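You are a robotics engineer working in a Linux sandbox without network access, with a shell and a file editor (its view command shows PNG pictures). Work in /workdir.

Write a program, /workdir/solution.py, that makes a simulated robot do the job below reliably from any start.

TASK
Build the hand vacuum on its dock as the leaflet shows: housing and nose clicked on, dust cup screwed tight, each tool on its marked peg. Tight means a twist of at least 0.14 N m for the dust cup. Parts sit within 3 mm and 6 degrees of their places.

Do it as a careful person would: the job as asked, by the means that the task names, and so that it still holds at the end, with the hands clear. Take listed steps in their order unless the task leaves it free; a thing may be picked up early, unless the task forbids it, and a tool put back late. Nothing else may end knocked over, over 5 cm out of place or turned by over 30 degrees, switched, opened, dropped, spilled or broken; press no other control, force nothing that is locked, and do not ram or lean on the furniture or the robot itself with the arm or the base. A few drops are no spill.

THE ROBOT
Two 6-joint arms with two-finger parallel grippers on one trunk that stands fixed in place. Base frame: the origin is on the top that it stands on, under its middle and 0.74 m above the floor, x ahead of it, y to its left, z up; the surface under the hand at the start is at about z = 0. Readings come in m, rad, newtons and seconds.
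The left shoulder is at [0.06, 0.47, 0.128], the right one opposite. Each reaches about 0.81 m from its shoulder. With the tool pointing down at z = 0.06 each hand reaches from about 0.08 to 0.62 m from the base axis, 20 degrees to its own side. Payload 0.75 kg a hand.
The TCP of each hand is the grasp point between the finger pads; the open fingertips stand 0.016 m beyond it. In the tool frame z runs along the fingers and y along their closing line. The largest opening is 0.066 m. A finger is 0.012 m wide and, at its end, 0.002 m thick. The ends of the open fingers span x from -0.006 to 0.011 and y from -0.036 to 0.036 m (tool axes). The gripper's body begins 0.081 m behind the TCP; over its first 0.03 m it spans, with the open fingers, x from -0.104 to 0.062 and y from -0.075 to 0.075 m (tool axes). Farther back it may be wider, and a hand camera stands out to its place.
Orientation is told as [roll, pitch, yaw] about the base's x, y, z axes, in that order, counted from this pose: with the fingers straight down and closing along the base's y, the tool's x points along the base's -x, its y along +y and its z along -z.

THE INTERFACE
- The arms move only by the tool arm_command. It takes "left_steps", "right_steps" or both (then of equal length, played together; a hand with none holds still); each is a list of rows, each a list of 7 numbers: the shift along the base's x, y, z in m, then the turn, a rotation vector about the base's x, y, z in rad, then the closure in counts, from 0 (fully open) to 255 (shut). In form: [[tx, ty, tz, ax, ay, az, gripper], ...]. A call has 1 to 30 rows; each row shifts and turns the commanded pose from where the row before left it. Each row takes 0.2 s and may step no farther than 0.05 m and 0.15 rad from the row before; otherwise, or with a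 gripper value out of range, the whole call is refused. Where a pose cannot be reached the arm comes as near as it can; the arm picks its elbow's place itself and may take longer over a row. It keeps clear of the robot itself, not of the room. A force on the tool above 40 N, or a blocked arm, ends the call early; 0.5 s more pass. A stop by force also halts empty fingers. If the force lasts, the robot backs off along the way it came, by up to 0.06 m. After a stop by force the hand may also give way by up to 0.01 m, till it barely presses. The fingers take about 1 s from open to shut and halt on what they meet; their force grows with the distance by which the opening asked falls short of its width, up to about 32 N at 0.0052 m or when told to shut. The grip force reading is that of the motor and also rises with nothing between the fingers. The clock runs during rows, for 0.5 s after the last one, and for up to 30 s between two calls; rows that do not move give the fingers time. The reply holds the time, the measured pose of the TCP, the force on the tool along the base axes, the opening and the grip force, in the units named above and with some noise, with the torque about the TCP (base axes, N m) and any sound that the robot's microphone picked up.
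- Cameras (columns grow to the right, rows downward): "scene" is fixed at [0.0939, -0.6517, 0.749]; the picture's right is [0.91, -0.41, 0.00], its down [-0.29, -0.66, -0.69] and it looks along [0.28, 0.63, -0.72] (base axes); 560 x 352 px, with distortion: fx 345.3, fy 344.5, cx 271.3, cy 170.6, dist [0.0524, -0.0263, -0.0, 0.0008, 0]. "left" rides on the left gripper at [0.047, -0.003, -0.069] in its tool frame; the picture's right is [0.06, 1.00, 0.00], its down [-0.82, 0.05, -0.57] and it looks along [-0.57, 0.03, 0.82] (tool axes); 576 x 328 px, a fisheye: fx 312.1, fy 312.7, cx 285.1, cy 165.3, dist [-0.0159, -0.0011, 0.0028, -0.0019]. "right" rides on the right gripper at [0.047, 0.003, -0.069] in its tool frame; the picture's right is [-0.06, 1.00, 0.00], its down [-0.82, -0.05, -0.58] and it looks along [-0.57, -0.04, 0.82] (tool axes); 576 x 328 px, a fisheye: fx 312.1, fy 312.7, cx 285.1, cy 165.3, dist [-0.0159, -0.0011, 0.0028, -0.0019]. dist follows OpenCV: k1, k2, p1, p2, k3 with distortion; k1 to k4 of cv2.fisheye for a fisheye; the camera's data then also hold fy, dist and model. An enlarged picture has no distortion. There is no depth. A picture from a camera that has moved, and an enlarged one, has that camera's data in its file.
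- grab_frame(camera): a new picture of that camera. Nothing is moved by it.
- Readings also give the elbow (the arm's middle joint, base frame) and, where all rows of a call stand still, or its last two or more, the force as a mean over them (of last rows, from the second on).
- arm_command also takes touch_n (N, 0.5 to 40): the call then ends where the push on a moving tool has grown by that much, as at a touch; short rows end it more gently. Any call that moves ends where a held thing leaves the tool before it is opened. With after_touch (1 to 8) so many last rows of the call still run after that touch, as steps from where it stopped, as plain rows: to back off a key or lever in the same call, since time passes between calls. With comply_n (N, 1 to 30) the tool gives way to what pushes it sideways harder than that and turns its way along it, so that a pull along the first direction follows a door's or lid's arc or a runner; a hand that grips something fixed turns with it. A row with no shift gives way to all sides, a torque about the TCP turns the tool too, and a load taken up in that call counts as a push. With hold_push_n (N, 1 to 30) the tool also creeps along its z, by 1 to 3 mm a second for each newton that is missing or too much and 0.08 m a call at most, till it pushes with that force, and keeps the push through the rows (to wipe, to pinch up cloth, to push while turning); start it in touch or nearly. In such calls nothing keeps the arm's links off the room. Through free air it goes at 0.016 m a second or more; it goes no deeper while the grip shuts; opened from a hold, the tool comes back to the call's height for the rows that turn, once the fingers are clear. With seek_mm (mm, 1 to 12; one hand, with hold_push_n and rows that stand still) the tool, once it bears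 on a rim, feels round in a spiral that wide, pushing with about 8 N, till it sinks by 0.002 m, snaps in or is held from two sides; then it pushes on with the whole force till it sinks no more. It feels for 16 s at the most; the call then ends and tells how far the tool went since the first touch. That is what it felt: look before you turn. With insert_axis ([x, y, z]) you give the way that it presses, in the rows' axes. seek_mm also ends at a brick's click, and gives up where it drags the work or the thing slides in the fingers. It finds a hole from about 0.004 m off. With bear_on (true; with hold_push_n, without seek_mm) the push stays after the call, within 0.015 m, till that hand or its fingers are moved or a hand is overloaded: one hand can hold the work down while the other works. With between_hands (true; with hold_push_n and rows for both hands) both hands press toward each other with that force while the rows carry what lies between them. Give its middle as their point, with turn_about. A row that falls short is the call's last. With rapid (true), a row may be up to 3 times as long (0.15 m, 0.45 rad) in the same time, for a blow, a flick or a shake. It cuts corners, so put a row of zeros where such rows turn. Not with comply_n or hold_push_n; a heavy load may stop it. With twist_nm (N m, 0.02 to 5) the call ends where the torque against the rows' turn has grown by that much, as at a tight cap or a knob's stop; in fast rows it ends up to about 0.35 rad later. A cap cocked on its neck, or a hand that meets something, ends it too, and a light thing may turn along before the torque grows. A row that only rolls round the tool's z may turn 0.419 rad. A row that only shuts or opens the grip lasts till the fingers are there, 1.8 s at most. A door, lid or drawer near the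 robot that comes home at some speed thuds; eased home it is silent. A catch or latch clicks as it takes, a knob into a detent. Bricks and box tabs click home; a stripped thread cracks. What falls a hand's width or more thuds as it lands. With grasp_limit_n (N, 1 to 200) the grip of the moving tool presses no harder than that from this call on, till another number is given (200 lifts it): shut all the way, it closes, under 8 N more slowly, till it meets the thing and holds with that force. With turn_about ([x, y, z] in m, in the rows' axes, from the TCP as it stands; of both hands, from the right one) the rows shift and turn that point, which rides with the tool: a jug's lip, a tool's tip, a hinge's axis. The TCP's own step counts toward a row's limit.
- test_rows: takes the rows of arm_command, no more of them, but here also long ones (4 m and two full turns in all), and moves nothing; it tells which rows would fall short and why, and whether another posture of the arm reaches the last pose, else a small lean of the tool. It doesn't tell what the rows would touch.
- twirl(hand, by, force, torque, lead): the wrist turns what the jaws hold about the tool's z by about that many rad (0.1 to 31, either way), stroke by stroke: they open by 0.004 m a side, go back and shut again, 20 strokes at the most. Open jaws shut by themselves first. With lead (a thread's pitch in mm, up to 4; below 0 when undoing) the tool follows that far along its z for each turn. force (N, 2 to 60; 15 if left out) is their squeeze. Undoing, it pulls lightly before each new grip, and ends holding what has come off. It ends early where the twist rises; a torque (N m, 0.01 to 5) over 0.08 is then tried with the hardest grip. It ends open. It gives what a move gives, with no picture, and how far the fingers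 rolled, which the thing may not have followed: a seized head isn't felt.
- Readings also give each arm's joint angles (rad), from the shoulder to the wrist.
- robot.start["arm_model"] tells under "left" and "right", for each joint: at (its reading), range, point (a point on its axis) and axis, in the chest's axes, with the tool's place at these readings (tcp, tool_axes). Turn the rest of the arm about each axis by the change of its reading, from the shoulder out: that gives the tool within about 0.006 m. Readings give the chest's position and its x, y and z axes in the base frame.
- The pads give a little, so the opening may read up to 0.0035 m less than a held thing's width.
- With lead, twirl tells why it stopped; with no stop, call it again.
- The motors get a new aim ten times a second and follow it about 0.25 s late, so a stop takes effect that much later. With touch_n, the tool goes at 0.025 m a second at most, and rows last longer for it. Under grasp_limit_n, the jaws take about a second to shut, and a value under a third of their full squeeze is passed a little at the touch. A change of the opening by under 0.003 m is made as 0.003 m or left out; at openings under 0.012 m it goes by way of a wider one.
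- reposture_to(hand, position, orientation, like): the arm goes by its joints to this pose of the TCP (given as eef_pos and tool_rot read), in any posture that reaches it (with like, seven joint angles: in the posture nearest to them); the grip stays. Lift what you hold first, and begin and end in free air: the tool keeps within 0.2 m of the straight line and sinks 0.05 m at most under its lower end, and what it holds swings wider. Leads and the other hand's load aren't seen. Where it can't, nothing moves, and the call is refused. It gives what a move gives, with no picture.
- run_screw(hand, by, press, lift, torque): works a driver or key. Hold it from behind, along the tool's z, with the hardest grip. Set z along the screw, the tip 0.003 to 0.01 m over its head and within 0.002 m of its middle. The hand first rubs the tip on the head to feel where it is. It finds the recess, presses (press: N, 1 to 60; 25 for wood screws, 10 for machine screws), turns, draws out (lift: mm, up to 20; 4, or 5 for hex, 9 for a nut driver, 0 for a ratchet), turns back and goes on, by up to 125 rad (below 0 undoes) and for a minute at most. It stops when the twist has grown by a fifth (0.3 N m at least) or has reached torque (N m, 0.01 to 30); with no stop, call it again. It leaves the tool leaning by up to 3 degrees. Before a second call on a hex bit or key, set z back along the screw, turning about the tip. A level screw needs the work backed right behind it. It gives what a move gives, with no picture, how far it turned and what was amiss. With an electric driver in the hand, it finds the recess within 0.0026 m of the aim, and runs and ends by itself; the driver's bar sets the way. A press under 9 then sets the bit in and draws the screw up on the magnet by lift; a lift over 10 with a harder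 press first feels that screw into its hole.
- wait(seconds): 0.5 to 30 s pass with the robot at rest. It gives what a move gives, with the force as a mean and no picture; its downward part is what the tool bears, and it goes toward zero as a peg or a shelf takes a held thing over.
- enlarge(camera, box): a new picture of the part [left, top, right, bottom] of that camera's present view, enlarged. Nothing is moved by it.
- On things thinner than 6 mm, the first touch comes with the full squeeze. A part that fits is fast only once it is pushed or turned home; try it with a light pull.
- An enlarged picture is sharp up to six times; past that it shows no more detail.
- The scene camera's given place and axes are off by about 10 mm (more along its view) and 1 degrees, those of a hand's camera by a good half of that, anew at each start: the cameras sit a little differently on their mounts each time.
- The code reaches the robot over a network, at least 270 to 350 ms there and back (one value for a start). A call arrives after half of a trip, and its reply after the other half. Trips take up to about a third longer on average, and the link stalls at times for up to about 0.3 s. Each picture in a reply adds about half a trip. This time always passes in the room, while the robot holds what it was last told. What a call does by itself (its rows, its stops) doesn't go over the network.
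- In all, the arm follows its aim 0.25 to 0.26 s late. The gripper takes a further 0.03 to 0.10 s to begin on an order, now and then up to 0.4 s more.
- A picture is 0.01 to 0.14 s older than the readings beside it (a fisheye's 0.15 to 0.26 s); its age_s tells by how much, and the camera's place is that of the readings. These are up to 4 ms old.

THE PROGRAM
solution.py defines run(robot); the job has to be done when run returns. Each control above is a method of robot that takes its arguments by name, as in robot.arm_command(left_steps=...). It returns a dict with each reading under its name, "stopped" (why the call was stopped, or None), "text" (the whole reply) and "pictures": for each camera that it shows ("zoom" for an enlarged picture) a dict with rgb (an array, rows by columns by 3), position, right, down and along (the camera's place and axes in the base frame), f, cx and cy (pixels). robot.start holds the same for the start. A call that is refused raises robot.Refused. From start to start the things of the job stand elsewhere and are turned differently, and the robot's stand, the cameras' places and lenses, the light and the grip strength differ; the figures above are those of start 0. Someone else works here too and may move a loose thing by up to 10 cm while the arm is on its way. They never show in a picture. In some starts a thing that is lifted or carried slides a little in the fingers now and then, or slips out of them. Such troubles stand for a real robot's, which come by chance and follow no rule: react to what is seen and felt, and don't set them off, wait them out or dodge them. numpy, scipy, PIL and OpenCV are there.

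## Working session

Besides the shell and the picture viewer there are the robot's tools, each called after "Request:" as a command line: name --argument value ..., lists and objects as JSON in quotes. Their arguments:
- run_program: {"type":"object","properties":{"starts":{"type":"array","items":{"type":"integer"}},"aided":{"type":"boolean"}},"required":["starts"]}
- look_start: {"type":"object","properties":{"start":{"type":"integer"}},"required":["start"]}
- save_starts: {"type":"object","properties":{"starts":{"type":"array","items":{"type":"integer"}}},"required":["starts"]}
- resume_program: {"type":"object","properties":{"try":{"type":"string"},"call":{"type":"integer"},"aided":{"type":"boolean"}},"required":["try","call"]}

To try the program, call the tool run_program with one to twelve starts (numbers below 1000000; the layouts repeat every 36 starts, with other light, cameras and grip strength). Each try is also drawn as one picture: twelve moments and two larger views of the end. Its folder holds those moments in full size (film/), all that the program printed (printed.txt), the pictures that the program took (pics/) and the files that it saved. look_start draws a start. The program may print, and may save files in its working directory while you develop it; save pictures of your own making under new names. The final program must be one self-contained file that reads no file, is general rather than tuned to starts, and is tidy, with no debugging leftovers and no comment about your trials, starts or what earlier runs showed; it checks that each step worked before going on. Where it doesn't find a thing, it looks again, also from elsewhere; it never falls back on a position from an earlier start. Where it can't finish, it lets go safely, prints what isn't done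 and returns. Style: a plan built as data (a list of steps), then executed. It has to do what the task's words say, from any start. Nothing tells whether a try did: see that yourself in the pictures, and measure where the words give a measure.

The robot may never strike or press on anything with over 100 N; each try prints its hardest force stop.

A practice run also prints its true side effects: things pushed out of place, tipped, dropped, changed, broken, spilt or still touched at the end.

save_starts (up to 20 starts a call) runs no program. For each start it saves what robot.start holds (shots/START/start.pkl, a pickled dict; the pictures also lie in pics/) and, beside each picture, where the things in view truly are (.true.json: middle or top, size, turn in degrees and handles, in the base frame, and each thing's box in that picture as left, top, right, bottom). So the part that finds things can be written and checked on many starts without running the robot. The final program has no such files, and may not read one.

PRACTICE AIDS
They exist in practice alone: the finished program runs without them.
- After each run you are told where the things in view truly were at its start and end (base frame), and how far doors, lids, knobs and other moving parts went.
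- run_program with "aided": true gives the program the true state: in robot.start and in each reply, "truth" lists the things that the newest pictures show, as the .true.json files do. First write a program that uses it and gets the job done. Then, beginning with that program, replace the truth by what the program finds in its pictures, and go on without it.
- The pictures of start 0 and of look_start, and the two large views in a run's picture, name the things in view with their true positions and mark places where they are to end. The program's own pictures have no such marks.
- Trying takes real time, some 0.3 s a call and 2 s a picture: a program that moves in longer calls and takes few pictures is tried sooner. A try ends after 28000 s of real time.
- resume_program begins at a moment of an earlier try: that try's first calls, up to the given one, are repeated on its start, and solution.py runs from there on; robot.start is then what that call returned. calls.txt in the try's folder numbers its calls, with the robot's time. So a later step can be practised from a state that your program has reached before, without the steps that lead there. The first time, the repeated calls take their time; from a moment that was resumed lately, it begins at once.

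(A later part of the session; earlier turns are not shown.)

Request:
run_program --starts '[168,175,166,165,182,183,186,188,194,195,199,181]'

```text
start 168: the program ran to its end; ended at 1802 s after 867 calls; force stops 0; side effects: none; picture: runs/028_start168/film.png
truly, at the start (base frame, m): charging dock middle [0.315, -0.03, 0.029], turned -90.0 degrees; battery handle middle [0.184, 0.218, 0.047], turned -45.0 degrees; fan motor middle [0.208, 0.021, 0.032], turned 72.0 degrees; foam filter middle [0.444, -0.023, 0.023], turned 70.0 degrees; pleated filter middle [0.411, 0.289, 0.03], turned -124.0 degrees; mesh shroud middle [0.207, -0.119, 0.038], turned -122.0 degrees; slot nozzle middle [0.477, -0.09, 0.055], turned -22.0 degrees; dusting brush middle [0.402, -0.312, 0.038], turned 118.0 degrees; wide nozzle middle [0.32, -0.261, 0.041], turned -173.0 degrees; motor housing middle [0.328, 0.203, 0.037], turned 35.0 degrees; dust cup middle [0.23, -0.334, 0.037], turned -18.0 degrees; nose cone middle [0.51, -0.392, 0.026], turned 89.0 degrees; hand vacuum board middle [0.335, -0.03, 0.006], turned -90.0 degrees; hand vacuum leaflet middle [0.612, -0.015, 0.133], turned -90.0 degrees
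truly, at the end (base frame, m): charging dock middle [0.315, -0.03, 0.029], turned -90.0 degrees; battery handle middle [0.315, 0.035, 0.063], turned 9.0 degrees; fan motor middle [0.315, 0.035, 0.106], turned 95.0 degrees; foam filter middle [0.315, 0.036, 0.145], turned 129.0 degrees; pleated filter middle [0.363, -0.067, 0.046], turned 157.0 degrees; mesh shroud middle [0.207, -0.119, 0.038], turned -122.0 degrees; slot nozzle middle [0.477, -0.09, 0.055], turned -22.0 degrees; dusting brush middle [0.402, -0.312, 0.038], turned 118.0 degrees; wide nozzle middle [0.32, -0.261, 0.041], turned -173.0 degrees; motor housing middle [0.315, 0.035, 0.127], turned 57.0 degrees; dust cup middle [0.233, -0.325, 0.037], turned 72.0 degrees; nose cone middle [0.51, -0.392, 0.026], turned 89.0 degrees
LEFT 10 ['put the pleated filter on the motor housing'] ['the foam filter or its place is not where it should be seen', 'the dock is not to be seen', 'the dock is not to be seen', 'the pleated filter or its place is not where it should be see', 'the right arm was stopped: stopped in row 6 (right hand): the', 'the pleated filter is nowhere to be seen', 'the dock is not to be seen', 'the pleated filter is nowhere to be seen', 'the dock is not to be seen', 'the dock is not to be seen']

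start 175: the program ran to its end; ended at 1294 s after 628 calls; force stops 0; side effects: none; picture: runs/028_start175/film.png
truly, at the start (base frame, m): charging dock middle [0.371, -0.056, 0.029], turned 2.0 degrees; battery handle middle [0.186, 0.285, 0.047], turned 4.0 degrees; fan motor middle [0.131, 0.071, 0.019], turned 71.0 degrees; foam filter middle [0.379, 0.131, 0.023], turned 48.0 degrees; pleated filter middle [0.428, 0.202, 0.03], turned 54.0 degrees; mesh shroud middle [0.258, -0.404, 0.038], turned -82.0 degrees; slot nozzle middle [0.433, -0.19, 0.055], turned 3.0 degrees; dusting brush middle [0.381, -0.418, 0.038], turned -29.0 degrees; wide nozzle middle [0.527, -0.355, 0.012], turned -10.0 degrees; motor housing middle [0.359, 0.354, 0.037], turned 154.0 degrees; dust cup middle [0.185, -0.274, 0.037], turned 152.0 degrees; nose cone middle [0.29, -0.237, 0.03], turned -116.0 degrees; hand vacuum board middle [0.335, -0.03, 0.006], turned -90.0 degrees; hand vacuum leaflet middle [0.605, -0.03, 0.133], turned -90.0 degrees
truly, at the end (base frame, m): charging dock middle [0.371, -0.057, 0.029], turned 3.0 degrees; battery handle middle [0.306, -0.061, 0.063], turned 63.0 degrees; foam filter middle [0.306, -0.06, 0.145], turned -25.0 degrees; pleated filter middle [0.306, -0.061, 0.174], turned -22.0 degrees; mesh shroud middle [0.306, -0.06, 0.172], turned -107.0 degrees; slot nozzle middle [0.373, -0.048, 0.071], turned 5.0 degrees; dusting brush middle [0.417, -0.047, 0.054], turned 143.0 degrees; wide nozzle middle [0.462, -0.046, 0.057], turned 3.0 degrees; motor housing middle [0.306, -0.061, 0.127], turned -2.0 degrees; dust cup middle [0.306, -0.061, 0.178], turned -71.0 degrees; nose cone middle [0.306, -0.061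, 0.227], turned -84.0 degrees
LEFT 0 [] ['the nose cone is no longer where it was']

start 166: the program ran to its end; ended at 1214 s after 608 calls; force stops 0; side effects: none; picture: runs/028_start166/film.png
truly, at the start (base frame, m): charging dock middle [0.403, -0.07, 0.029], turned -83.0 degrees; battery handle middle [0.221, 0.071, 0.047], turned 30.0 degrees; fan motor middle [0.212, -0.099, 0.032], turned -9.0 degrees; foam filter middle [0.401, 0.186, 0.023], turned -157.0 degrees; pleated filter middle [0.439, 0.278, 0.03], turned -81.0 degrees; mesh shroud middle [0.209, -0.189, 0.038], turned 114.0 degrees; slot nozzle middle [0.312, -0.139, 0.055], turned -177.0 degrees; dusting brush middle [0.286, -0.048, 0.038], turned -163.0 degrees; wide nozzle middle [0.439, -0.465, 0.012], turned -80.0 degrees; motor housing middle [0.354, 0.293, 0.037], turned -93.0 degrees; dust cup middle [0.198, -0.281, 0.037], turned -110.0 degrees; nose cone middle [0.286, -0.382, 0.03], turned -13.0 degrees; hand vacuum board middle [0.335, -0.03, 0.006], turned -90.0 degrees; hand vacuum leaflet middle [0.609, -0.061, 0.133], turned -91.0 degrees
truly, at the end (base frame, m): charging dock middle [0.404, -0.071, 0.029], turned -83.0 degrees; battery handle middle [0.396, -0.008, 0.063], turned 4.0 degrees; fan motor middle [0.397, -0.008, 0.106], turned 16.0 degrees; foam filter middle [0.397, -0.008, 0.145], turned 153.0 degrees; pleated filter middle [0.397, -0.008, 0.174], turned -154.0 degrees; mesh shroud middle [0.397, -0.008, 0.172], turned 62.0 degrees; slot nozzle middle [0.412, -0.072, 0.071], turned -82.0 degrees; dusting brush middle [0.417, -0.117, 0.054], turned -56.0 degrees; wide nozzle middle [0.423, -0.161, 0.057], turned -83.0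 degrees; motor housing middle [0.396, -0.008, 0.127], turned 135.0 degrees; dust cup middle [0.396, -0.008, 0.178], turned 2.0 degrees; nose cone middle [0.396, -0.008, 0.227], turned -56.0 degrees
LEFT 0 [] ['the wide nozzle cannot be set down with this grip']

start 165: the program ran to its end; ended at 1138 s after 568 calls; force stops 0; side effects: none; picture: runs/028_start165/film.png
truly, at the start (base frame, m): charging dock middle [0.308, -0.02, 0.029], turned -90.0 degrees; battery handle middle [0.207, 0.14, 0.047], turned -83.0 degrees; fan motor middle [0.132, 0.26, 0.02], turned 92.0 degrees; foam filter middle [0.431, 0.051, 0.023], turned 165.0 degrees; pleated filter middle [0.456, 0.304, 0.03], turned 55.0 degrees; mesh shroud middle [0.216, -0.106, 0.038], turned -126.0 degrees; slot nozzle middle [0.308, -0.226, 0.055], turned 24.0 degrees; dusting brush middle [0.395, -0.409, 0.038], turned 48.0 degrees; wide nozzle middle [0.479, -0.372, 0.041], turned -52.0 degrees; motor housing middle [0.287, 0.282, 0.037], turned -130.0 degrees; dust cup middle [0.201, -0.354, 0.037], turned -74.0 degrees; nose cone middle [0.443, -0.275, 0.03], turned -85.0 degrees; hand vacuum board middle [0.328, -0.02, 0.006], turned -90.0 degrees; hand vacuum leaflet middle [0.605, -0.03, 0.133], turned -90.0 degrees
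truly, at the end (base frame, m): charging dock middle [0.308, -0.02, 0.029], turned -90.0 degrees; battery handle middle [0.309, 0.046, 0.063], turned -112.0 degrees; fan motor middle [0.308, 0.047, 0.106], turned -176.0 degrees; foam filter middle [0.309, 0.047, 0.145], turned 148.0 degrees; pleated filter middle [0.309, 0.046, 0.174], turned -11.0 degrees; mesh shroud middle [0.309, 0.047, 0.172], turned 161.0 degrees; slot nozzle middle [0.317, -0.021, 0.071], turned 90.0 degrees; dusting brush middle [0.317, -0.066, 0.054], turned 161.0 degrees; wide nozzle middle [0.317, -0.111, 0.057], turned 90.0 degrees; motor housing middle [0.309, 0.046, 0.127], turned 176.0 degrees; dust cup middle [0.309, 0.046, 0.178], turned 99.0 degrees; nose cone middle [0.309, 0.046, 0.227], turned -25.0 degrees
LEFT 0 [] ['the motor housing does not sit in its place', 'something holds the right arm back', 'something holds the right arm back']

start 182: the program ran to its end; ended at 1169 s after 581 calls; force stops 0; side effects: none; picture: runs/028_start182/film.png
truly, at the start (base frame, m): charging dock middle [0.427, -0.187, 0.029], turned -90.0 degrees; battery handle middle [0.24, 0.32, 0.047], turned -162.0 degrees; fan motor middle [0.197, 0.106, 0.032], turned -100.0 degrees; foam filter middle [0.458, 0.155, 0.023], turned 60.0 degrees; pleated filter middle [0.33, 0.343, 0.03], turned 136.0 degrees; mesh shroud middle [0.21, -0.143, 0.038], turned 112.0 degrees; slot nozzle middle [0.445, 0.079, 0.055], turned 81.0 degrees; dusting brush middle [0.295, -0.289, 0.038], turned 54.0 degrees; wide nozzle middle [0.538, -0.358, 0.012], turned 0.0 degrees; motor housing middle [0.337, 0.255, 0.037], turned -156.0 degrees; dust cup middle [0.19, -0.312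, 0.037], turned -144.0 degrees; nose cone middle [0.285, -0.39, 0.03], turned 163.0 degrees; hand vacuum board middle [0.335, -0.03, 0.006], turned -90.0 degrees; hand vacuum leaflet middle [0.609, -0.049, 0.133], turned -89.0 degrees
truly, at the end (base frame, m): charging dock middle [0.427, -0.187, 0.029], turned -90.0 degrees; battery handle middle [0.427, -0.121, 0.063], turned 107.0 degrees; fan motor middle [0.427, -0.122, 0.106], turned -180.0 degrees; foam filter middle [0.427, -0.122, 0.145], turned 14.0 degrees; pleated filter middle [0.427, -0.122, 0.174], turned -176.0 degrees; mesh shroud middle [0.427, -0.122, 0.172], turned 110.0 degrees; slot nozzle middle [0.436, -0.188, 0.071], turned 89.0 degrees; dusting brush middle [0.435, -0.234, 0.054], turned 3.0 degrees; wide nozzle middle [0.435, -0.278, 0.057], turned -90.0 degrees; motor housing middle [0.427, -0.121, 0.127], turned 122.0 degrees; dust cup middle [0.427, -0.121, 0.178], turned 109.0 degrees; nose cone middle [0.427, -0.121, 0.227], turned 116.0 degrees
LEFT 0 [] ['the wide nozzle cannot be set down with this grip']

start 183: the program ran to its end; ended at 1340 s after 657 calls; force stops 0; side effects: none; picture: runs/028_start183/film.png
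truly, at the start (base frame, m): charging dock middle [0.413, -0.026, 0.029], turned 73.0 degrees; battery handle middle [0.181, 0.2, 0.047], turned 134.0 degrees; fan motor middle [0.23, 0.314, 0.032], turned 140.0 degrees; foam filter middle [0.442, 0.179, 0.023], turned 177.0 degrees; pleated filter middle [0.485, 0.296, 0.03], turned 90.0 degrees; mesh shroud middle [0.128, -0.131, 0.021], turned -90.0 degrees; slot nozzle middle [0.352, -0.217, 0.055], turned -59.0 degrees; dusting brush middle [0.596, -0.362, 0.017], turned -107.0 degrees; wide nozzle middle [0.287, -0.24, 0.041], turned -155.0 degrees; motor housing middle [0.312, 0.191, 0.037], turned -65.0 degrees; dust cup middle [0.198, -0.285, 0.037], turned 127.0 degrees; nose cone middle [0.337, -0.322, 0.03], turned -112.0 degrees; hand vacuum board middle [0.335, -0.03, 0.006], turned -90.0 degrees; hand vacuum leaflet middle [0.605, -0.03, 0.133], turned -90.0 degrees
truly, at the end (base frame, m): charging dock middle [0.413, -0.026, 0.029], turned 73.0 degrees; battery handle middle [0.394, -0.088, 0.063], turned 68.0 degrees; fan motor middle [0.395, -0.088, 0.106], turned 35.0 degrees; foam filter middle [0.395, -0.087, 0.145], turned 177.0 degrees; pleated filter middle [0.395, -0.087, 0.174], turned 105.0 degrees; mesh shroud middle [0.395, -0.087, 0.172], turned 137.0 degrees; slot nozzle middle [0.407, -0.022, 0.071], turned -108.0 degrees; dusting brush middle [0.42, 0.022, 0.054], turned -161.0 degrees; wide nozzle middle [0.433, 0.064, 0.057], turned 73.0 degrees; motor housing middle [0.394, -0.088, 0.127], turned 124.0 degrees; dust cup middle [0.394, -0.088, 0.178], turned 4.0 degrees; nose cone middle [0.394, -0.088, 0.227], turned -38.0 degrees
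LEFT 0 [] ['the slot nozzle or its place is not where it should be seen', 'the dusting brush is no longer where it was', 'the dusting brush is no longer where it was']

start 186: the program ran to its end; ended at 1166 s after 586 calls; force stops 0; side effects: none; picture: runs/028_start186/film.png
truly, at the start (base frame, m): charging dock middle [0.315, 0.02, 0.029], turned -90.0 degrees; battery handle middle [0.149, 0.273, 0.04], turned -36.0 degrees; fan motor middle [0.223, 0.166, 0.032], turned 70.0 degrees; foam filter middle [0.444, 0.025, 0.023], turned 136.0 degrees; pleated filter middle [0.307, 0.278, 0.03], turned -92.0 degrees; mesh shroud middle [0.218, -0.087, 0.038], turned -34.0 degrees; slot nozzle middle [0.453, -0.155, 0.055], turned -82.0 degrees; dusting brush middle [0.47, -0.341, 0.038], turned -128.0 degrees; wide nozzle middle [0.388, -0.298, 0.041], turned 28.0 degrees; motor housing middle [0.41, 0.387, 0.037], turned 162.0 degrees; dust cup middle [0.151, -0.187, 0.032], turned 96.0 degrees; nose cone middle [0.29, -0.274, 0.03], turned 68.0 degrees; hand vacuum board middle [0.335, 0.02, 0.006], turned -90.0 degrees; hand vacuum leaflet middle [0.614, 0.059, 0.133], turned -90.0 degrees
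truly, at the end (base frame, m): charging dock middle [0.316, 0.021, 0.029], turned -90.0 degrees; battery handle middle [0.316, 0.087, 0.063], turned 51.0 degrees; fan motor middle [0.316, 0.087, 0.106], turned 109.0 degrees; foam filter middle [0.316, 0.087, 0.145], turned 75.0 degrees; pleated filter middle [0.316, 0.087, 0.174], turned -25.0 degrees; mesh shroud middle [0.316, 0.087, 0.172], turned -6.0 degrees; slot nozzle middle [0.323, 0.02, 0.071], turned -91.0 degrees; dusting brush middle [0.324, -0.026, 0.054], turned -118.0 degrees; wide nozzle middle [0.324, -0.07, 0.057], turned 90.0 degrees; motor housing middle [0.316, 0.087, 0.127], turned 20.0 degrees; dust cup middle [0.316, 0.087, 0.178], turned 139.0 degrees; nose cone middle [0.316, 0.087, 0.227], turned 169.0 degrees
LEFT 0 [] ['the foam filter or its place is not where it should be seen']

start 188: the program ran to its end; ended at 1273 s after 616 calls; force stops 0; side effects: none; picture: runs/028_start188/film.png
truly, at the start (base frame, m): charging dock middle [0.395, -0.037, 0.029], turned -98.0 degrees; battery handle middle [0.205, -0.084, 0.047], turned -84.0 degrees; fan motor middle [0.201, -0.009, 0.032], turned 18.0 degrees; foam filter middle [0.365, 0.17, 0.023], turned -90.0 degrees; pleated filter middle [0.302, 0.151, 0.03], turned 0.0 degrees; mesh shroud middle [0.199, 0.069, 0.038], turned -22.0 degrees; slot nozzle middle [0.32, -0.228, 0.055], turned 130.0 degrees; dusting brush middle [0.645, -0.31, 0.017], turned 91.0 degrees; wide nozzle middle [0.371, -0.329, 0.041], turned -48.0 degrees; motor housing middle [0.49, 0.225, 0.037], turned -113.0 degrees; dust cup middle [0.209, -0.321, 0.037], turned -133.0 degrees; nose cone middle [0.374, -0.415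, 0.03], turned -142.0 degrees; hand vacuum board middle [0.335, -0.03, 0.006], turned -90.0 degrees; hand vacuum leaflet middle [0.605, -0.03, 0.133], turned -90.0 degrees
truly, at the end (base frame, m): charging dock middle [0.395, -0.036, 0.029], turned -98.0 degrees; battery handle middle [0.405, 0.028, 0.063], turned -42.0 degrees; fan motor middle [0.405, 0.028, 0.106], turned -32.0 degrees; foam filter middle [0.405, 0.028, 0.145], turned -88.0 degrees; pleated filter middle [0.405, 0.028, 0.174], turned -58.0 degrees; mesh shroud middle [0.405, 0.028, 0.172], turned -31.0 degrees; slot nozzle middle [0.403, -0.039, 0.071], turned -105.0 degrees; dusting brush middle [0.396, -0.085, 0.054], turned -19.0 degrees; wide nozzle middle [0.39, -0.128, 0.057], turned -98.0 degrees; motor housing middle [0.405, 0.028, 0.127], turned -180.0 degrees; dust cup middle [0.405, 0.028, 0.178], turned 106.0 degrees; nose cone middle [0.405, 0.028, 0.227], turned -136.0 degrees
LEFT 0 [] ['the slot nozzle or its place is not where it should be seen', 'the dusting brush is not in the fingers as it was taken']

start 194: the program ran to its end; ended at 1502 s after 704 calls; force stops 0; side effects: none; picture: runs/028_start194/film.png
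truly, at the start (base frame, m): charging dock middle [0.343, -0.05, 0.029], turned 88.0 degrees; battery handle middle [0.133, 0.188, 0.025], turned 87.0 degrees; fan motor middle [0.258, 0.35, 0.032], turned 127.0 degrees; foam filter middle [0.404, 0.177, 0.023], turned 151.0 degrees; pleated filter middle [0.374, 0.259, 0.03], turned 11.0 degrees; mesh shroud middle [0.222, -0.057, 0.038], turned -78.0 degrees; slot nozzle middle [0.447, 0.046, 0.055], turned 133.0 degrees; dusting brush middle [0.432, -0.25, 0.038], turned 138.0 degrees; wide nozzle middle [0.311, -0.351, 0.041], turned 75.0 degrees; motor housing middle [0.471, 0.315, 0.037], turned 19.0 degrees; dust cup middle [0.187, -0.225, 0.037], turned -115.0 degrees; nose cone middle [0.426, -0.43, 0.027], turned -133.0 degrees; hand vacuum board middle [0.335, -0.03, 0.006], turned -90.0 degrees; hand vacuum leaflet middle [0.605, -0.03, 0.133], turned -90.0 degrees
truly, at the end (base frame, m): charging dock middle [0.343, -0.051, 0.029], turned 88.0 degrees; battery handle middle [0.341, -0.116, 0.063], turned -98.0 degrees; fan motor middle [0.341, -0.117, 0.106], turned 8.0 degrees; foam filter middle [0.341, -0.116, 0.145], turned 92.0 degrees; pleated filter middle [0.341, -0.116, 0.174], turned 0.0 degrees; mesh shroud middle [0.341, -0.116, 0.172], turned -80.0 degrees; slot nozzle middle [0.335, -0.048, 0.071], turned 88.0 degrees; dusting brush middle [0.337, -0.003, 0.054], turned -92.0 degrees; wide nozzle middle [0.339, 0.041, 0.057], turned 87.0 degrees; motor housing middle [0.341, -0.116, 0.127], turned 87.0 degrees; dust cup middle [0.341, -0.116, 0.178], turned 32.0 degrees; nose cone middle [0.341, -0.116, 0.227], turned -20.0 degrees
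LEFT 0 [] ['the left arm was stopped: stopped in row 4 (left hand): the h', 'the dusting brush is no longer where it was', 'the right arm was stopped: stopped in row 20 (right hand): th', 'the wide nozzle cannot be set down with this grip']

start 195: the program ran to its end; ended at 1016 s after 512 calls; force stops 0; side effects: none; picture: runs/028_start195/film.png
truly, at the start (base frame, m): charging dock middle [0.305, -0.014, 0.029], turned -91.0 degrees; battery handle middle [0.192, 0.318, 0.047], turned -172.0 degrees; fan motor middle [0.174, 0.104, 0.032], turned -160.0 degrees; foam filter middle [0.319, 0.154, 0.023], turned -166.0 degrees; pleated filter middle [0.378, 0.359, 0.03], turned 44.0 degrees; mesh shroud middle [0.228, -0.383, 0.038], turned 8.0 degrees; slot nozzle middle [0.443, 0.058, 0.055], turned -121.0 degrees; dusting brush middle [0.675, -0.351, 0.017], turned -32.0 degrees; wide nozzle middle [0.316, -0.382, 0.041], turned 126.0 degrees; motor housing middle [0.453, 0.318, 0.037], turned -77.0 degrees; dust cup middle [0.228, -0.229, 0.037], turned 49.0 degrees; nose cone middle [0.425, -0.272, 0.03], turned -3.0 degrees; hand vacuum board middle [0.325, -0.014, 0.006], turned -91.0 degrees; hand vacuum leaflet middle [0.613, -0.044, 0.133], turned -90.0 degrees
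truly, at the end (base frame, m): charging dock middle [0.305, -0.014, 0.029], turned -90.0 degrees; battery handle middle [0.305, 0.05, 0.063], turned -112.0 degrees; fan motor middle [0.304, 0.05, 0.106], turned -161.0 degrees; foam filter middle [0.305, 0.05, 0.145], turned -169.0 degrees; pleated filter middle [0.305, 0.05, 0.174], turned 33.0 degrees; mesh shroud middle [0.305, 0.05, 0.172], turned -43.0 degrees; slot nozzle middle [0.313, -0.016, 0.071], turned -90.0 degrees; dusting brush middle [0.312, -0.061, 0.054], turned -153.0 degrees; wide nozzle middle [0.313, -0.106, 0.057], turned -91.0 degrees; motor housing middle [0.305, 0.05, 0.127], turned 6.0 degrees; dust cup middle [0.305, 0.05, 0.178], turned 85.0 degrees; nose cone middle [0.305, 0.05, 0.227], turned 69.0 degrees
LEFT 0 [] []

start 199: the program ran to its end; ended at 1045 s after 537 calls; force stops 0; side effects: none; picture: runs/028_start199/film.png
truly, at the start (base frame, m): charging dock middle [0.315, -0.03, 0.029], turned -90.0 degrees; battery handle middle [0.25, 0.141, 0.047], turned -162.0 degrees; fan motor middle [0.269, 0.263, 0.032], turned 171.0 degrees; foam filter middle [0.453, 0.024, 0.023], turned -104.0 degrees; pleated filter middle [0.328, 0.229, 0.03], turned 41.0 degrees; mesh shroud middle [0.182, -0.132, 0.038], turned -84.0 degrees; slot nozzle middle [0.423, -0.144, 0.055], turned 165.0 degrees; dusting brush middle [0.491, -0.283, 0.038], turned -135.0 degrees; wide nozzle middle [0.534, -0.345, 0.012], turned -2.0 degrees; motor housing middle [0.345, 0.346, 0.037], turned 158.0 degrees; dust cup middle [0.212, -0.353, 0.037], turned 160.0 degrees; nose cone middle [0.36, -0.361, 0.03], turned 28.0 degrees; hand vacuum board middle [0.335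, -0.03, 0.006], turned -90.0 degrees; hand vacuum leaflet middle [0.605, -0.03, 0.133], turned -90.0 degrees
truly, at the end (base frame, m): charging dock middle [0.315, -0.03, 0.029], turned -90.0 degrees; battery handle middle [0.315, 0.036, 0.063], turned 178.0 degrees; fan motor middle [0.315, 0.035, 0.106], turned -160.0 degrees; foam filter middle [0.314, 0.036, 0.145], turned -81.0 degrees; pleated filter middle [0.315, 0.035, 0.174], turned -29.0 degrees; mesh shroud middle [0.315, 0.036, 0.172], turned -29.0 degrees; slot nozzle middle [0.323, -0.031, 0.071], turned -89.0 degrees; dusting brush middle [0.323, -0.076, 0.054], turned 54.0 degrees; wide nozzle middle [0.323, -0.121, 0.057], turned -90.0 degrees; motor housing middle [0.315, 0.036, 0.127], turned 57.0 degrees; dust cup middle [0.315, 0.036, 0.178], turned 132.0 degrees; nose cone middle [0.315, 0.036, 0.227], turned 7.0 degrees
LEFT 0 [] []

start 181: the program ran to its end; ended at 1026 s after 515 calls; force stops 0; side effects: none; picture: runs/028_start181/film.png
truly, at the start (base frame, m): charging dock middle [0.315, -0.03, 0.029], turned -90.0 degrees; battery handle middle [0.219, 0.001, 0.047], turned -165.0 degrees; fan motor middle [0.234, 0.211, 0.032], turned -166.0 degrees; foam filter middle [0.449, 0.08, 0.023], turned 28.0 degrees; pleated filter middle [0.373, 0.324, 0.03], turned -74.0 degrees; mesh shroud middle [0.244, -0.409, 0.038], turned -70.0 degrees; slot nozzle middle [0.43, -0.197, 0.055], turned 100.0 degrees; dusting brush middle [0.462, -0.361, 0.038], turned 21.0 degrees; wide nozzle middle [0.393, -0.418, 0.041], turned -30.0 degrees; motor housing middle [0.445, 0.34, 0.037], turned 14.0 degrees; dust cup middle [0.212, -0.275, 0.037], turned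 173.0 degrees; nose cone middle [0.305, -0.31, 0.03], turned 55.0 degrees; hand vacuum board middle [0.335, -0.03, 0.006], turned -90.0 degrees; hand vacuum leaflet middle [0.615, 0.017, 0.133], turned -90.0 degrees
truly, at the end (base frame, m): charging dock middle [0.315, -0.03, 0.029], turned -90.0 degrees; battery handle middle [0.315, 0.034, 0.063], turned -150.0 degrees; fan motor middle [0.315, 0.034, 0.106], turned 138.0 degrees; foam filter middle [0.314, 0.035, 0.145], turned 12.0 degrees; pleated filter middle [0.314, 0.035, 0.174], turned -78.0 degrees; mesh shroud middle [0.315, 0.035, 0.172], turned 164.0 degrees; slot nozzle middle [0.323, -0.032, 0.071], turned 90.0 degrees; dusting brush middle [0.323, -0.076, 0.054], turned 151.0 degrees; wide nozzle middle [0.323, -0.122, 0.057], turned 90.0 degrees; motor housing middle [0.315, 0.034, 0.127], turned 28.0 degrees; dust cup middle [0.315, 0.034, 0.178], turned 55.0 degrees; nose cone middle [0.315, 0.034, 0.227], turned 156.0 degrees
LEFT 0 [] []
```

```bash
cd /workdir; grep -v "follow\|kept\|checkpoint\|  spot\|stops so far\|settle" runs/028_start168/log.txt | cut -c1-230 | head -150
```

```text
   0     0    1 ===== find the dock and the parts
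   6     9    1 fingers left [0.71 0.71 0.71]
   9    13    1 fingers right [0.74 0.75 0.75]
  22    31    3 dock guesses [132.7 132.7  43.6]
  22    31    3   calib [[-0.0, -0.2, -0.2, 0.1, -0.3, 0.0], [-0.0, 0.0, -0.0, -0.0, 0.0, 0.0]] [ 0.3179 -0.0258] -90.4 worst 0.6
  24    36    3 dock left [0.52 0.52 0.52] [ 2.6 -1.8  1.3  0.4 -0.4 -0. ]
  24    36    3   calib [[0.0, -0.2, -0.1, 0.3, -0.6, 0.5], [0.0, 0.0, 0.0, -0.0, 0.0, -0.0]] [ 0.3197 -0.0273] -90.0 worst 0.9
  26    42    4 dock left [0.55] [-3.6 -1.3  0.2  0.2  0.2 -0.2]
  26    42    4   calib [[-0.0, -0.1, -0.1, 0.4, -0.8, 0.3], [0.0, 0.0, 0.0, -0.0, 0.0, 0.0]] [ 0.3183 -0.029 ] -90.2 worst 1.3
  28    47    4 dock left [0.56] [0.6 1.  0.6 0.2 0.1 0.1]
  28    47    5   calib [[0.0, -0.0, -0.2, 0.4, -0.8, 0.3], [-0.0, -0.0, -0.0, 0.0, 0.0, -0.0]] [ 0.3189 -0.0293] -90.2 worst 1.5
  30    51    5 dock left [0.57] [ 0.9  0.6  0.9  0.1  0.1 -0. ]
  30    51    5   calib [[0.0, 0.1, -0.2, 0.4, -0.9, 0.3], [0.0, -0.0, 0.0, -0.0, 0.0, -0.0]] [ 0.3191 -0.0298] -90.2 worst 1.6
  45    75    6 dock right [0.51 0.51 0.51] [-10.9 -23.6 -26.7  -0.2   5.3  -2.5]
  45    75    6   calib [[-0.2, 0.2, -0.4, 0.4, -0.8, 0.4], [0.5, 1.3, -0.9, -4.7, -2.4, -1.0]] [ 0.3219 -0.0295] -89.8 worst 1.9
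  47    80    7 dock right [0.53 0.53 0.53] [20.5 -1.6 10.9  1.7 -1.4 -1.7]
  47    80    7   calib [[-0.5, 0.4, -0.6, 0.5, -0.8, 0.4], [1.4, 1.0, -0.8, -6.1, -1.3, -0.2]] [ 0.3234 -0.0298] -89.4 worst 6.1
  49    85    7 dock right [0.55] [ 1.9 -3.6 -1.1  0.5 -0.6 -0.9]
  49    85    8   calib [[0.1, 0.0, -0.2, 0.5, -0.8, 0.1], [0.0, 0.1, -0.2, -3.0, -0.6, -0.9]] [ 0.3184 -0.0303] -90.5 worst 22.2
  51    90    8 dock right [0.53] [-7.8  0.9  3.5  1.8  2.   0.1]
  51    90    9   calib [[0.1, 0.3, -0.5, 0.4, -0.8, 0.5], [2.1, 0.8, -0.9, -6.3, -0.7, 0.9]] [ 0.3194 -0.032 ] -90.0 worst 3.8
  53    94    9 dock right [0.53] [-2.4 -1.4 -0.5 -0.1 -0.1  0.1]
  53    94    9   calib [[0.2, -0.0, -0.2, 0.4, -0.8, 0.1], [0.3, -0.0, -0.3, -3.4, -0.6, -0.8]] [ 0.3173 -0.031 ] -90.5 worst 23.2
  54    99   11 board [ 0.332 -0.028  0.   ] -0.8154290546362799 68.156715
  54    99   11 leaflet [ 0.606 -0.014  0.   ] 0.43044187821388263 60.523205
  54    99  106 found [('slot', 0.51), ('moto', 0.43), ('batt', 0.36), ('dust', 0.3), ('wide', 0.27), ('plea', 0.31)]
  54    99  106 survey check ['fan motor MISSING', 'foam filter MISSING', 'mesh shroud MISSING', 'dusting brush MISSING', 'wide nozzle off 19 mm 0 deg', 'dust cup off 24 mm 3 deg', 'nose cone MISSING']
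  58   138  107 look battery handle [('batt', 70, 0.82, 0), ('batt', 70, 0.82, 0), ('batt', 65, 0.77, 1), ('batt', 48, 0.64, 180), ('batt', 47, 0.63, 178), ('batt', 24, 0.3, 92)]
  58   138  107   fit [[0.48 0.51]] [0.1878 0.2179 0.0479] 0.1
  83   175  116 search fan motor 1.25 [(array([0.2105, 0.023 , 0.0314]), np.float64(0.2516421227932937))]
  88   195  117 look fan motor [('fan ', 29, 0.74, 0), ('fan ', 28, 0.73, 0), ('fan ', 28, 0.72, 2), ('fan ', 6, 0.21, 59), ('fan ', 6, 0.18, 75), ('fan ', 4, 0.13, 67)]
  88   195  118   fit [[0.49 0.42]] [0.2113 0.0208 0.033 ] 0.1
 113   233  129 search foam filter 1.25 []
 139   281  133 search foam filter 0.9 [(array([ 0.443, -0.022,  0.023]), np.float64(0.6651298551655156))]
 143   293  134 look foam filter [('foam', 23, 0.63, 176), ('foam', 22, 0.61, 180), ('foam', 22, 0.62, 0), ('foam', 16, 0.45, 90), ('foam', 16, 0.45, 90), ('foam', 15, 0.43, 90)]
 143   293  134   fit [[0.49 0.32]] [ 0.4463 -0.0266  0.0229] 177.7
 148   305  134 look pleated filter [('plea', 25, 0.88, 0), ('plea', 25, 0.88, 0), ('plea', 9, 0.29, 180), ('plea', 5, 0.16, 93), ('plea', 5, 0.16, 93), ('plea', 4, 0.15, 93)]
 148   305  134   fit [[0.51 0.55]] [0.4137 0.2877 0.0305] 0.4
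 173   342  144 search mesh shroud 1.25 []
 199   388  155 search mesh shroud 0.9 []
 203   409  156 look dust cup [('dust', 32, 0.48, 93), ('dust', 32, 0.47, 92), ('dust', 18, 0.25, 85), ('dust', 17, 0.24, 81), ('dust', 13, 0.19, 86), ('dust', 1, 0.03, 105)]
 203   409  156   fit [[0.21 0.23]] [ 0.2267 -0.3332  0.0331] 93.0
 207   420  158 search dust cup None [(array([ 0.2185, -0.3325,  0.0318]), np.float64(0.46287673517039596))]
 211   431  159 look dust cup [('dust', 33, 0.49, 91), ('dust', 30, 0.44, 90), ('dust', 29, 0.43, 90), ('dust', 9, 0.15, 90), ('dust', 8, 0.13, 90), ('dust', -1, -0.02, 90)]
 211   431  159   fit [[0.13 0.45]] [ 0.2271 -0.3337  0.0368] 91.4
 211   431  159 search dust cup None []
 237   471  160 search dust cup 1.25 []
 263   509  160 search dust cup 0.9 []
 289   547  171 search nose cone 1.25 []
 315   595  184 search nose cone 0.9 []
 341   645  194 search dusting brush 1.25 [(array([ 0.395 , -0.2985,  0.0434]), np.float64(0.29381012974146203))]
 345   664  194 look dusting brush [('dust', 30, 0.64, 4), ('dust', 28, 0.6, 0), ('dust', 4, 0.09, 87), ('dust', 1, 0.04, 87), ('dust', 1, 0.02, 87), ('dust', 0, -0.01, 87)]
 345   664  194   fit [[0.25 0.31]] [ 0.4036 -0.3137  0.0356] 2.1
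 349   672  195 look wide nozzle [('wide', 24, 0.53, 0), ('wide', 24, 0.52, 4), ('wide', 21, 0.45, 0), ('wide', 12, 0.29, 180), ('wide', 12, 0.29, 180), ('wide', 10, 0.21, 100)]
 349   672  195   fit [[0.32 0.06]] [ 0.3198 -0.2613  0.0434] 2.1
 353   681  197 search wide nozzle None [(array([ 0.3085, -0.256 ,  0.0382]), np.float64(0.7982427407422723))]
 357   689  198 look wide nozzle [('wide', 40, 0.89, 1), ('wide', 39, 0.87, 0), ('wide', 32, 0.71, 0), ('wide', 11, 0.26, 180), ('wide', 8, 0.18, 100), ('wide', 8, 0.18, 100)]
 357   689  198   fit [[0.41 0.38]] [ 0.3181 -0.2609  0.0418] 2.9
 357   689  198 ===== keep the parts from rolling off the board
 357   689  198 leeways {}
 357   689  198 ===== put the battery handle on the dock
 362   702  199 look battery handle [('batt', 71, 0.83, 0), ('batt', 71, 0.83, 0), ('batt', 66, 0.78, 1), ('batt', 48, 0.64, 180), ('batt', 46, 0.64, 178), ('batt', 24, 0.27, 90)]
 362   702  199   fit [[0.48 0.51]] [0.1876 0.2181 0.0481] 0.2
 362   702  200 plan 0.03 left tilt 30 direct
 365   710  200 reach battery handle left score 0.5 share 0.65 [ 0.3 -1.2  0.5 -0.2 -0.2 -0. ]
 368   717  200   shut 0.0488 for 0.05 33.1
 370   719  200   in hand 0.48 moved [-0.   0.5 -0.9 -0.3  0.2  0.2] width 0.0488
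 370   719  200   over 0.06
 375   731  202   in hand 0.47 moved [ 0.1 -0.  -0.1 -0.  -0.   0. ] width 0.0488
 375   731  202   compare [[0.47, 0.38], [0.46, 0.48]] base moved [-0.3 -0.1  1.9] lean 0.7
 375   731  203    error [-2.1  1.4 25.6] lean 0.5 yaw -30.3
 376   735  203     sink 19.5 off [-1.6  1.2 18.9  0.4  0.1 -0. ] [ 0.5  -0.49 -0.4   0.   -0.02  0.01]
 377   737  203     sink 8.3 off [-0.5  0.6  8.6  0.2 -0.2  0.1] [ 0.75 -0.99 -0.45  0.01  0.01 -0.02]
 378   739  203     sink -3.0 off [-0.7 -0.1  0.3 -0.1 -0.1  0.2] [ 0.76  0.89  3.62  0.21  0.13 -0.02]
 379   740  203   short 0.3 
 383   744  203   compare [[0.45, 0.46], [0.53, 0.48]] base moved [-0.5  0.  -0.4] lean 0.2
 383   744  204    error [-0.6 -0.6  0.1] lean 0.5 yaw -29.5
 383   744  204 ===== put the fan motor on the battery handle
 384   750  204   !! reset left
 389   757  204 look fan motor [('fan ', 29, 0.74, 0), ('fan ', 28, 0.73, 0), ('fan ', 28, 0.72, 3), ('fan ', 7, 0.22, 61), ('fan ', 5, 0.15, 78), ('fan ', 4, 0.13, 67)]
 389   757  204   fit [[0.5  0.43]] [0.2111 0.0204 0.0332] 0.1
 389   757  205 plan 0.01 left tilt 30 direct
 392   764  205 reach fan motor left score 0.47 share 0.67 [-0.1  0.1  0.4 -0.1 -0.1 -0. ]
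 396   773  205   shut 0.0398 for 0.041 33.5
 398   776  205   in hand 0.5 moved [-0.3  0.1 -0.3  1.5 -0.4 -0.8] width 0.0398
 398   776  205   over 0.01
 403   786  206   in hand 0.47 moved [ 0.1 -0.  -0.   0.   0.1 -0. ] width 0.0398
 403   786  207   compare [[0.47, 0.34], [0.37, 0.38]] base moved [0.1 0.4 1.4] lean 1.5
 403   786  207    error [-1.3 -0.8 20.6] lean 0.2 yaw 89.9
 404   789  207     sink 13.5 off [ 0.1  0.6 13.8 -0.1  0.   0.8] [ 1.15 -1.51 -0.07  0.03 -0.06  0.01]
 405   791  207     sink 5.2 off [ 0.2 -0.4  4.6 -0.  -0.3  0.3] [ 0.09 -0.31  0.37  0.04  0.02  0.02]
 406   793  207     sink -3.0 off [ 0.2 -0.7 -1.  -0.3 -0.2  0.2] [0.37 0.71 3.93 0.12 0.08 0.  ]
 407   795  207   short -1.0 
 411   798  208   compare [[0.38, 0.44], [0.42, 0.39]] base moved [ 0.2  0.4 -2. ] lean 0.6
 411   798  208    error [-1.   0.9  0.1] lean 2.4 yaw -89.9
 411   798  208 ===== put the motor housing on the battery handle
 412   804  208   !! reset left
 417   814  208 look motor housing [('moto', 63, 0.76, 88), ('moto', 62, 0.75, 90), ('moto', 61, 0.73, 90), ('moto', 41, 0.49, 90), ('moto', 39, 0.47, 90), ('moto', 24, 0.28, 0)]
 417   814  209   fit [[0.58 0.46]] [0.3313 0.2002 0.0384] 90.1
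 417   814  209 plan 0.32 left tilt 52 direct
 420   821  209 reach motor housing left score 0.36 share 0.53 [-1.1  1.5 -0.6  0.4 -0.6 -0.4]
 425   831  209   shut 0.0479 for 0.05 33.4
 427   833  211   in hand 0.35 moved [ 1.6  0.3 -4.3  0.1  0.8 -0.1] width 0.0479
 427   833  211   over 0.05
 433   850  212   in hand 0.48 moved [ 0.1 -0.  -0.1 -0.1 -0.4  0.1] width 0.0479
 433   850  212   compare [[0.48, 0.33], [0.0, 0.4]] base moved [-0.7  0.3  1.2] lean 0.8
 433   850  212    error [-0.1 -0.1 47.2] lean 0.3 yaw -29.9
 434   854  212     sink 39.5 off [ 1.6  0.5 41.9 -0.2  0.1  0.9] [ 1.59 -1.01  0.3   0.01  0.01 -0.03]
 435   856  212     sink 28.9 off [-0.8 -1.  30.4 -0.6  0.3 -0.6] [ 0.21 -0.51  0.73  0.04  0.03  0.05]
 436   858  212     sink 18.2 off [-0.5  0.1 18.9 -0.   0.4 -0.2] [ 0.26 -0.36  0.63  0.07  0.03  0.  ]
 437   860  212     sink 7.6 off [ 0.2 -0.8  9.6 -0.2  0.3 -0.1] [ 0.73 -0.64  1.17  0.02  0.02 -0.02]
 438   862  212     sink -3.0 off [-0.1 -1.7  1.2 -0.6  0.4 -0. ] [ 0.73  0.03  4.21  0.08 -0.03 -0.04]
 439   863  212   short 1.2 
 443   866  213   compare [[0.4, 0.41], [0.0, 0.6]] base moved [-0.1  1.2 -1. ] lean 0.1
 443   866  213    error [ 0.3 -2.4  2.2] lean 0.4 yaw -30.0
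 443   866  213 ===== click the motor housing home
 443   866  213   grip motor housing left 15 0.08
 444   872  213   !! reset left
 448   877  213 reach motor housing left score 0.49 share 0.63 [ 0.6 -2.3 -0.2  0.6  0.1 -0. ]
 451   884  213   shut 0.0418 for 0.044 32.5
 452   885  213     press 8 off [ 0.2 -0.2  0.8 -0.2 -0.1  0. ] [ 0.32 -0.8   9.43  0.02 -0.03  0.  ] 
 453   887  213     press 13 off [-0.3 -0.2 -0.2 -0.1  0.1  0. ] [-0.8   1.85 15.27  0.17 -0.05  0.01] 
 454   889  213   !! arm_command None {'heard': 'snap'}
 454   889  213     press 18 off [-0.3 -0.2 -1.3  0.   0.1 -0. ] [-0.6   0.23 19.04  0.05 -0.17  0.08] snap
 457   894  213 ===== put the foam filter on the motor housing
 457   894  213   !! reset left
 463   906  214 look foam filter [('foam', 34, 0.94, 6), ('foam', 34, 0.93, 2), ('foam', 33, 0.93, 4), ('foam', 33, 0.9, 176), ('foam', 33, 0.9, 175), ('foam', 21, 0.59, 69)]
 463   906  214   fit [[0.59 0.59]] [ 0.4461 -0.0261  0.0237] 2.7
 463   906  215 plan 0.59 left tilt 30 direct
 467   917  215 reach foam filter left score 0.64 share 0.94 [ 0.5  2.1  1.3 -1.6 -1.5  0. ]
 472   927  215   shut 0.0345 for 0.037 7.7
 474   929  215   in hand 0.56 moved [-1.1  0.7  4.5 -0.3 -1.   0.1] width 0.0325
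 474   929  215   over 0.06
 479   942  216   in hand 0.52 moved [ 0.1 -0.  -0.  -0.4  0.2 -0.8] width 0.0325
 479   942  217   compare [[0.49, 0.36], [0.2, 0.46]] base moved [2.9 0.  1. ] lean 1.6
 479   942  217    error [-3.3  1.9 42.2] lean 1.0 yaw -29.1
 480   945  217     sink 23.5 off [-0.5 -0.3 20.7  0.5 -0.  -0.5] [ 1.13 -3.64  0.89  0.04  0.03 -0.01]
 481   947  217     sink 15.7 off [ 0.3  0.6 17.1  0.3 -0.4  0.4] [ 0.46 -1.7   2.96 -0.01  0.06 -0.02]
 482   949  217     sink 7.8 off [ 0.1  0.5  8.6  0.6 -0.3 -0.3] [-0.12 -1.53  2.25  0.03 -0.06  0.01]
 483   951  217     sink 0.0 off [-0.4 -0.5  0.3 -0.2 -0.2  0.1] [ 0.42 -1.39  0.55 -0.04 -0.04 -0.01]
 484   952  217   short 0.3 
 488   956  218   compare [[0.5, 0.23], [0.42, 0.22]] base moved [-2.2 -0.7 -1.1] lean 0.3
 488   956  218   compare [[0.5, 0.23], [0.44, 0.22]] base moved [-2.4 -0.8 -1. ] lean 0.5
 488   956  218   compare [[0.5, 0.23], [0.45, 0.21]] base moved [-2.4 -0.9 -1.1] lean 0.8
 488   956  218 ##### TROUBLE the foam filter or its place is not where it should be seen
 488   956  218    at [('carry_out', 2172), ('put', 2314), ('put_on', 2340), ('inspect', 2365), ('sits', 2229), ('measure', 2210), ('compare', 1915)]
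 488   956  218   !! reset left
 494   971  219 dock again [[0.15 0.29]] [-18.7  -0.9  -4.5   1.1   0.8   1.9]
 498   979  220 dock again [[0.39 0.2 ]] [-18.3   0.3  -9.3   0.9   1.3   2.3]
 498   979  220 ##### TROUBLE the dock is not to be seen
```

```bash
cd /workdir && cat src/f_calibration.py; sed -n 1,120p src/d_arm.py
```

```text
# ---------------------------------------------------------------- calibration

def mount_from_fingers(arm):
    """Where the camera sits on the hand, from a picture of the fingers."""
    for attempt in range(4):
        arm.jaws((46 + 4 * attempt) * MM)
        view = arm.picture()
        view.blockers = []
        tries = [Thing('fingers', fingers(arm.opening), arm.pose) for _ in range(3)]
        scores = [locate(view, thing, spread(6, 6, 0.8, 0.8), scales=[1]) for thing in tries]
        log('fingers', arm.name, np.round(scores, 2))  #DEV
        keep('fingers', view, [tries[np.argmax(scores)]], opening=arm.opening)  #DEV
        if max(scores) > 0.5:
            arm.jaws(WIDEST)
            return invert(tries[np.argmax(scores)].pose) @ view.pose
        arm.follow([arm.joints + (0.1, 0, 0, 0, 0, 0.3)])
    raise Trouble(f'the {arm.name} camera does not see its fingers')


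class Calibration:
    """Joint offsets and camera mounts of both arms, from many sights of the dock."""

    def __init__(self, cell):
        self.cell, self.sights = cell, []
        self.by_fingers = [mount_from_fingers(arm) for arm in cell.arms]
        for arm, mount in zip(cell.arms, self.by_fingers):
            arm.mount = mount

    def add(self, view, dock, start):
        """Takes in that the view shows the dock at the pose `start`, and solves anew."""
        self.sights.append((view.arm, view.readings, invert(view.pose) @ start))
        arms = self.cell.arms

        def unpack(x):
            mounts = [nudged(arm.given_mount, step, arm.given_mount[:3, 3])
                      for arm, step in zip(arms, x[12:24].reshape(2, 6))]
            place = pose((*(start[:2, 3] + x[24:26]), BOARD_TOP), about(2, yaw(start) + x[26]))
            return x[:12].reshape(2, 6), mounts, place

        def misfit(x):
            offsets, mounts, place = unpack(x)
            terms = [offsets.ravel() / np.tile([0.8, 0.5, 0.5, 2, 1.5, 1.5], 2) / DEG,
                     x[12:24] / np.tile(spread(6, 6, 0.6, 0.6), 2)]
            terms += [gap(invert(seen), invert(mount)) / spread(0.5, 0.6, 0.4, 0.4)
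                      for seen, mount in zip(self.by_fingers, mounts)]
            for arm, readings, seen in self.sights:
                k = arms.index(arm)
                error = gap(forward(arm.side, readings + offsets[k]) @ mounts[k] @ seen, place)
                terms.append(error / spread(0.6, 0.7, 0.2, 0.15))
            return np.concatenate(terms)

        solution = least_squares(misfit, np.zeros(27), loss='soft_l1', f_scale=2.5, x_scale=0.01,
                                 max_nfev=12, ftol=1e-3)
        offsets, mounts, dock.pose = unpack(solution.x)
        for arm, own, mount in zip(arms, offsets, mounts):
            arm.offsets, arm.mount = own, mount
        log('  calib', np.degrees(offsets).round(1).tolist(), dock.pose[:2, 3], np.degrees(yaw(dock.pose)).round(1), 'worst', abs(solution.fun[24:]).max().round(1))  #DEV

    def look_round(self, arm, dock, wanted=5):
        """Looks at the dock from postures that differ as much as they can."""
        q, _ = self.cell.viewpoints(arm, dock.centre, (0.27, 0.32, 0.38), np.arange(0.5, 1.5, 0.15),
                                    rolls=(-0.6, 0, 0.6))
        weights, taken = np.array([3, 2, 2, 1, 1.5, 0.5]), [arm.joints]
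        for _ in range(wanted + 4):
            sights = sum(sight[0] is arm for sight in self.sights)
            if sights >= wanted:
                return
            novelty = cdist(q * weights, taken * weights).min(1)
            taken.append(q[np.argmax(novelty - 0.45 * norm((q - arm.joints) * weights))])
            try:
                self.cell.travel(arm, taken[-1])
            except NoWay:
                continue
            view = arm.picture(dock.centre, 0.17 if sights < 2 else 0.14)
            unsure = (spread(14, 10, 2.5, 2.5), spread(5, 5, 1.5, 1.5), spread(2.5, 2.5, 0.6, 0.6))
            tries = [dock.at(dock.pose) for _ in range(3 if sights < 2 else 1)]
            scores = [locate(view, thing, unsure[min(sights, 2)], scales=[1]) for thing in tries]
            log('dock', arm.name, np.round(scores, 2), (gap(tries[np.argmax(scores)].pose, dock.pose) * np.repeat([1e3, 1 / DEG], 3)).round(1))  #DEV
            keep('dock', view, [tries[np.argmax(scores)]])  #DEV
            if max(scores) > 0.3:
                self.add(view, dock, tries[np.argmax(scores)].pose)
        if sights < 3:
            raise Trouble(f'the {arm.name} camera sees too little of the dock')


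# ---------------------------------------------------------------- an arm

STIFFNESS = np.array([100.0, 228, 187, 102, 131, 33])  # N m per rad
FRICTION = np.array([4.3, 10, 8, 1.2, 1.3, 5]) * 1e-3  # rad that a joint trails its aim
STICKING = np.array([6, 8, 8, 0, 0, 12]) * 1e-3  # rad below which a step is lost, or jumps
SAG = np.array([0, 0.04, 0.025, 0.058, 0.035, 0])  # rad that the arm's weight takes per m of lever
LEVERS = np.array([0.55, 0.55, 0.45, 0.25, 0.25, 0.12])  # m that the hand sweeps per rad
TOOL_DOWN = np.diag([-1.0, 1, -1])
FRAME = np.array([576, 328])


class Arm:
    def __init__(self, cell, name):
        self.cell, self.name, self.side = cell, name, 1 if name == 'left' else -1
        picture = cell.robot.start['pictures'][name]
        self.lens = {key: picture[key] for key in ('f', 'cx', 'cy')}
        axes = turn(turn_of(np.c_[picture['right'], picture['down'], picture['along']]))
        self.offsets = np.zeros(6)
        self.mount = self.given_mount = invert(self.pose) @ pose(picture['position'], axes)
        self.aim, self.aim_known = self.readings, False
        self.way, self.trim = np.zeros(6), np.zeros(6)
        self.closure, self.grip, self.load, self.grasp = 0, None, None, None
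        self.claimed = np.zeros((0, 6))  # postures that the other arm must leave room for

    @property
    def readings(self):
        return np.delete(self.cell.state[self.name + '_joint angles'], 2)

    @property
    def joints(self):
        return self.readings + self.offsets

    @property
    def pose(self):
        return forward(self.side, self.joints)

    @property
    def opening(self):
        return self.cell.state[self.name + '_grip_width']

    @property
    def wrench(self):
        state = self.cell.state
        return np.r_[state.get(self.name + '_mean force', state[self.name + '_contact_force']),
                     state[self.name + '_moment']]

    @property
    def other(self):
        return next(arm for arm in self.cell.arms if arm is not self)

    @property
    def grips(self):
        return self.closure == 255

    @property
    def cargo(self):
        """Corners of what the hand holds, in the tool frame."""
        return carry(invert(self.grasp), self.load.shape.corners) if self.load else NOTHING

    def outline(self):
        shape = Group([(fingers(self.opening), pose()), (PALM, pose())])
        return Thing(self.name, shape, self.pose)

    def balls(self, q, opening, cargo=NOTHING):
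        """Centres and radii of balls that cover the fingers, the cargo and the arm."""
        tool, elbow, wrist, _ = links(self.side, q)
        rest = np.vstack([cargo, PALM_BALLS[:, :3]])
        hand = np.concatenate([carry(tool, finger_points(opening)), carry(tool, rest)], -2)
        part = np.linspace(0.2, 1, 5)[:, None]
        limbs = [a[..., None, :] + part * (b - a)[..., None, :]
                 for a, b in ((wrist, elbow), (elbow, shoulder(self.side)))]
        radii = np.r_[np.zeros(hand.shape[-2] - len(PALM_BALLS)), PALM_BALLS[:, 3], [0.042] * 10]
        return np.concatenate([hand] + limbs, -2), radii

    def aim_for(self, q, push=0):
        """What to ask of the motors, so that the arm comes to these angles and pushes down so hard."""
        give = -jacobian(self.side, q)[2] * (push / STIFFNESS - SAG)
        return q - self.offsets + give + self.way * FRICTION + self.trim

    def send(self, aims, hold=2, **options):
        """Leads the motors through these joint angles."""
        rows = []
        for aim in aims:
            step = gap(forward(self.side, aim), forward(self.side, self.aim))
            count = int(max(norm(step[:3]) / 0.049, norm(step[3:]) / 0.149)) + 1
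            rows += [[*(step / count).tolist(), self.closure]] * count
            self.aim = aim
        rows += [[0, 0, 0, 0, 0, 0, self.closure]] * hold
        for first in range(0, len(rows), 30):
            steps = {self.name + '_steps': rows[first:first + 30]}
            reply = self.cell.call('arm_command', **steps, **options)
            self.aim_known &= 'out of reach' not in reply['text']
            if reply['stopped']:
                for arm in self.cell.arms:
                    arm.way, arm.aim_known = np.zeros(6), False
                    arm.aim = arm.aim_for(arm.joints)
                raise Stopped(f"the {self.name} arm was stopped: {reply['stopped']}")

    def follow(self, route, speed=0.2, hold=2, push=0, **options):
        """Moves smoothly through joint angles, at up to this many metres a second."""
        route = np.vstack([self.joints, route])
        route = np.vstack([route[:1]] + [np.linspace(a, b, int(abs(b - a).max() / 0.05) + 2)[1:]
                                         for a, b in zip(route, route[1:])])
        tool = forward(self.side, route)
        turns = turn_of(tool[1:, :3, :3] @ tool[:-1, :3, :3].transpose(0, 2, 1))
        lengths = np.r_[0, np.cumsum(1e-9 + np.max([
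            norm(np.diff(tool[:, :3, 3], axis=0)), 0.32 * norm(turns),
            0.25 * abs(np.diff(route, axis=0)).max(1)], 0))]
        count = int(lengths[-1] / (0.2 * speed) + 2)
        pace = np.minimum(np.minimum(np.arange(count) + 1, np.arange(count, 0, -1)), 2)
        if lengths[-1] > 0.06:
            self.trim = np.zeros(6)
        aims, last, self.way = [], route[0], np.zeros(6)
        for mark in np.cumsum(pace) / pace.sum() * lengths[-1]:
            q = np.array([np.interp(mark, lengths, column) for column in route.T])
            moves = abs(q - last) > 0.7e-3
            self.way, last = np.where(moves, np.sign(q - last), self.way), np.where(moves, q, last)
            aims.append(self.aim_for(q, push))
```

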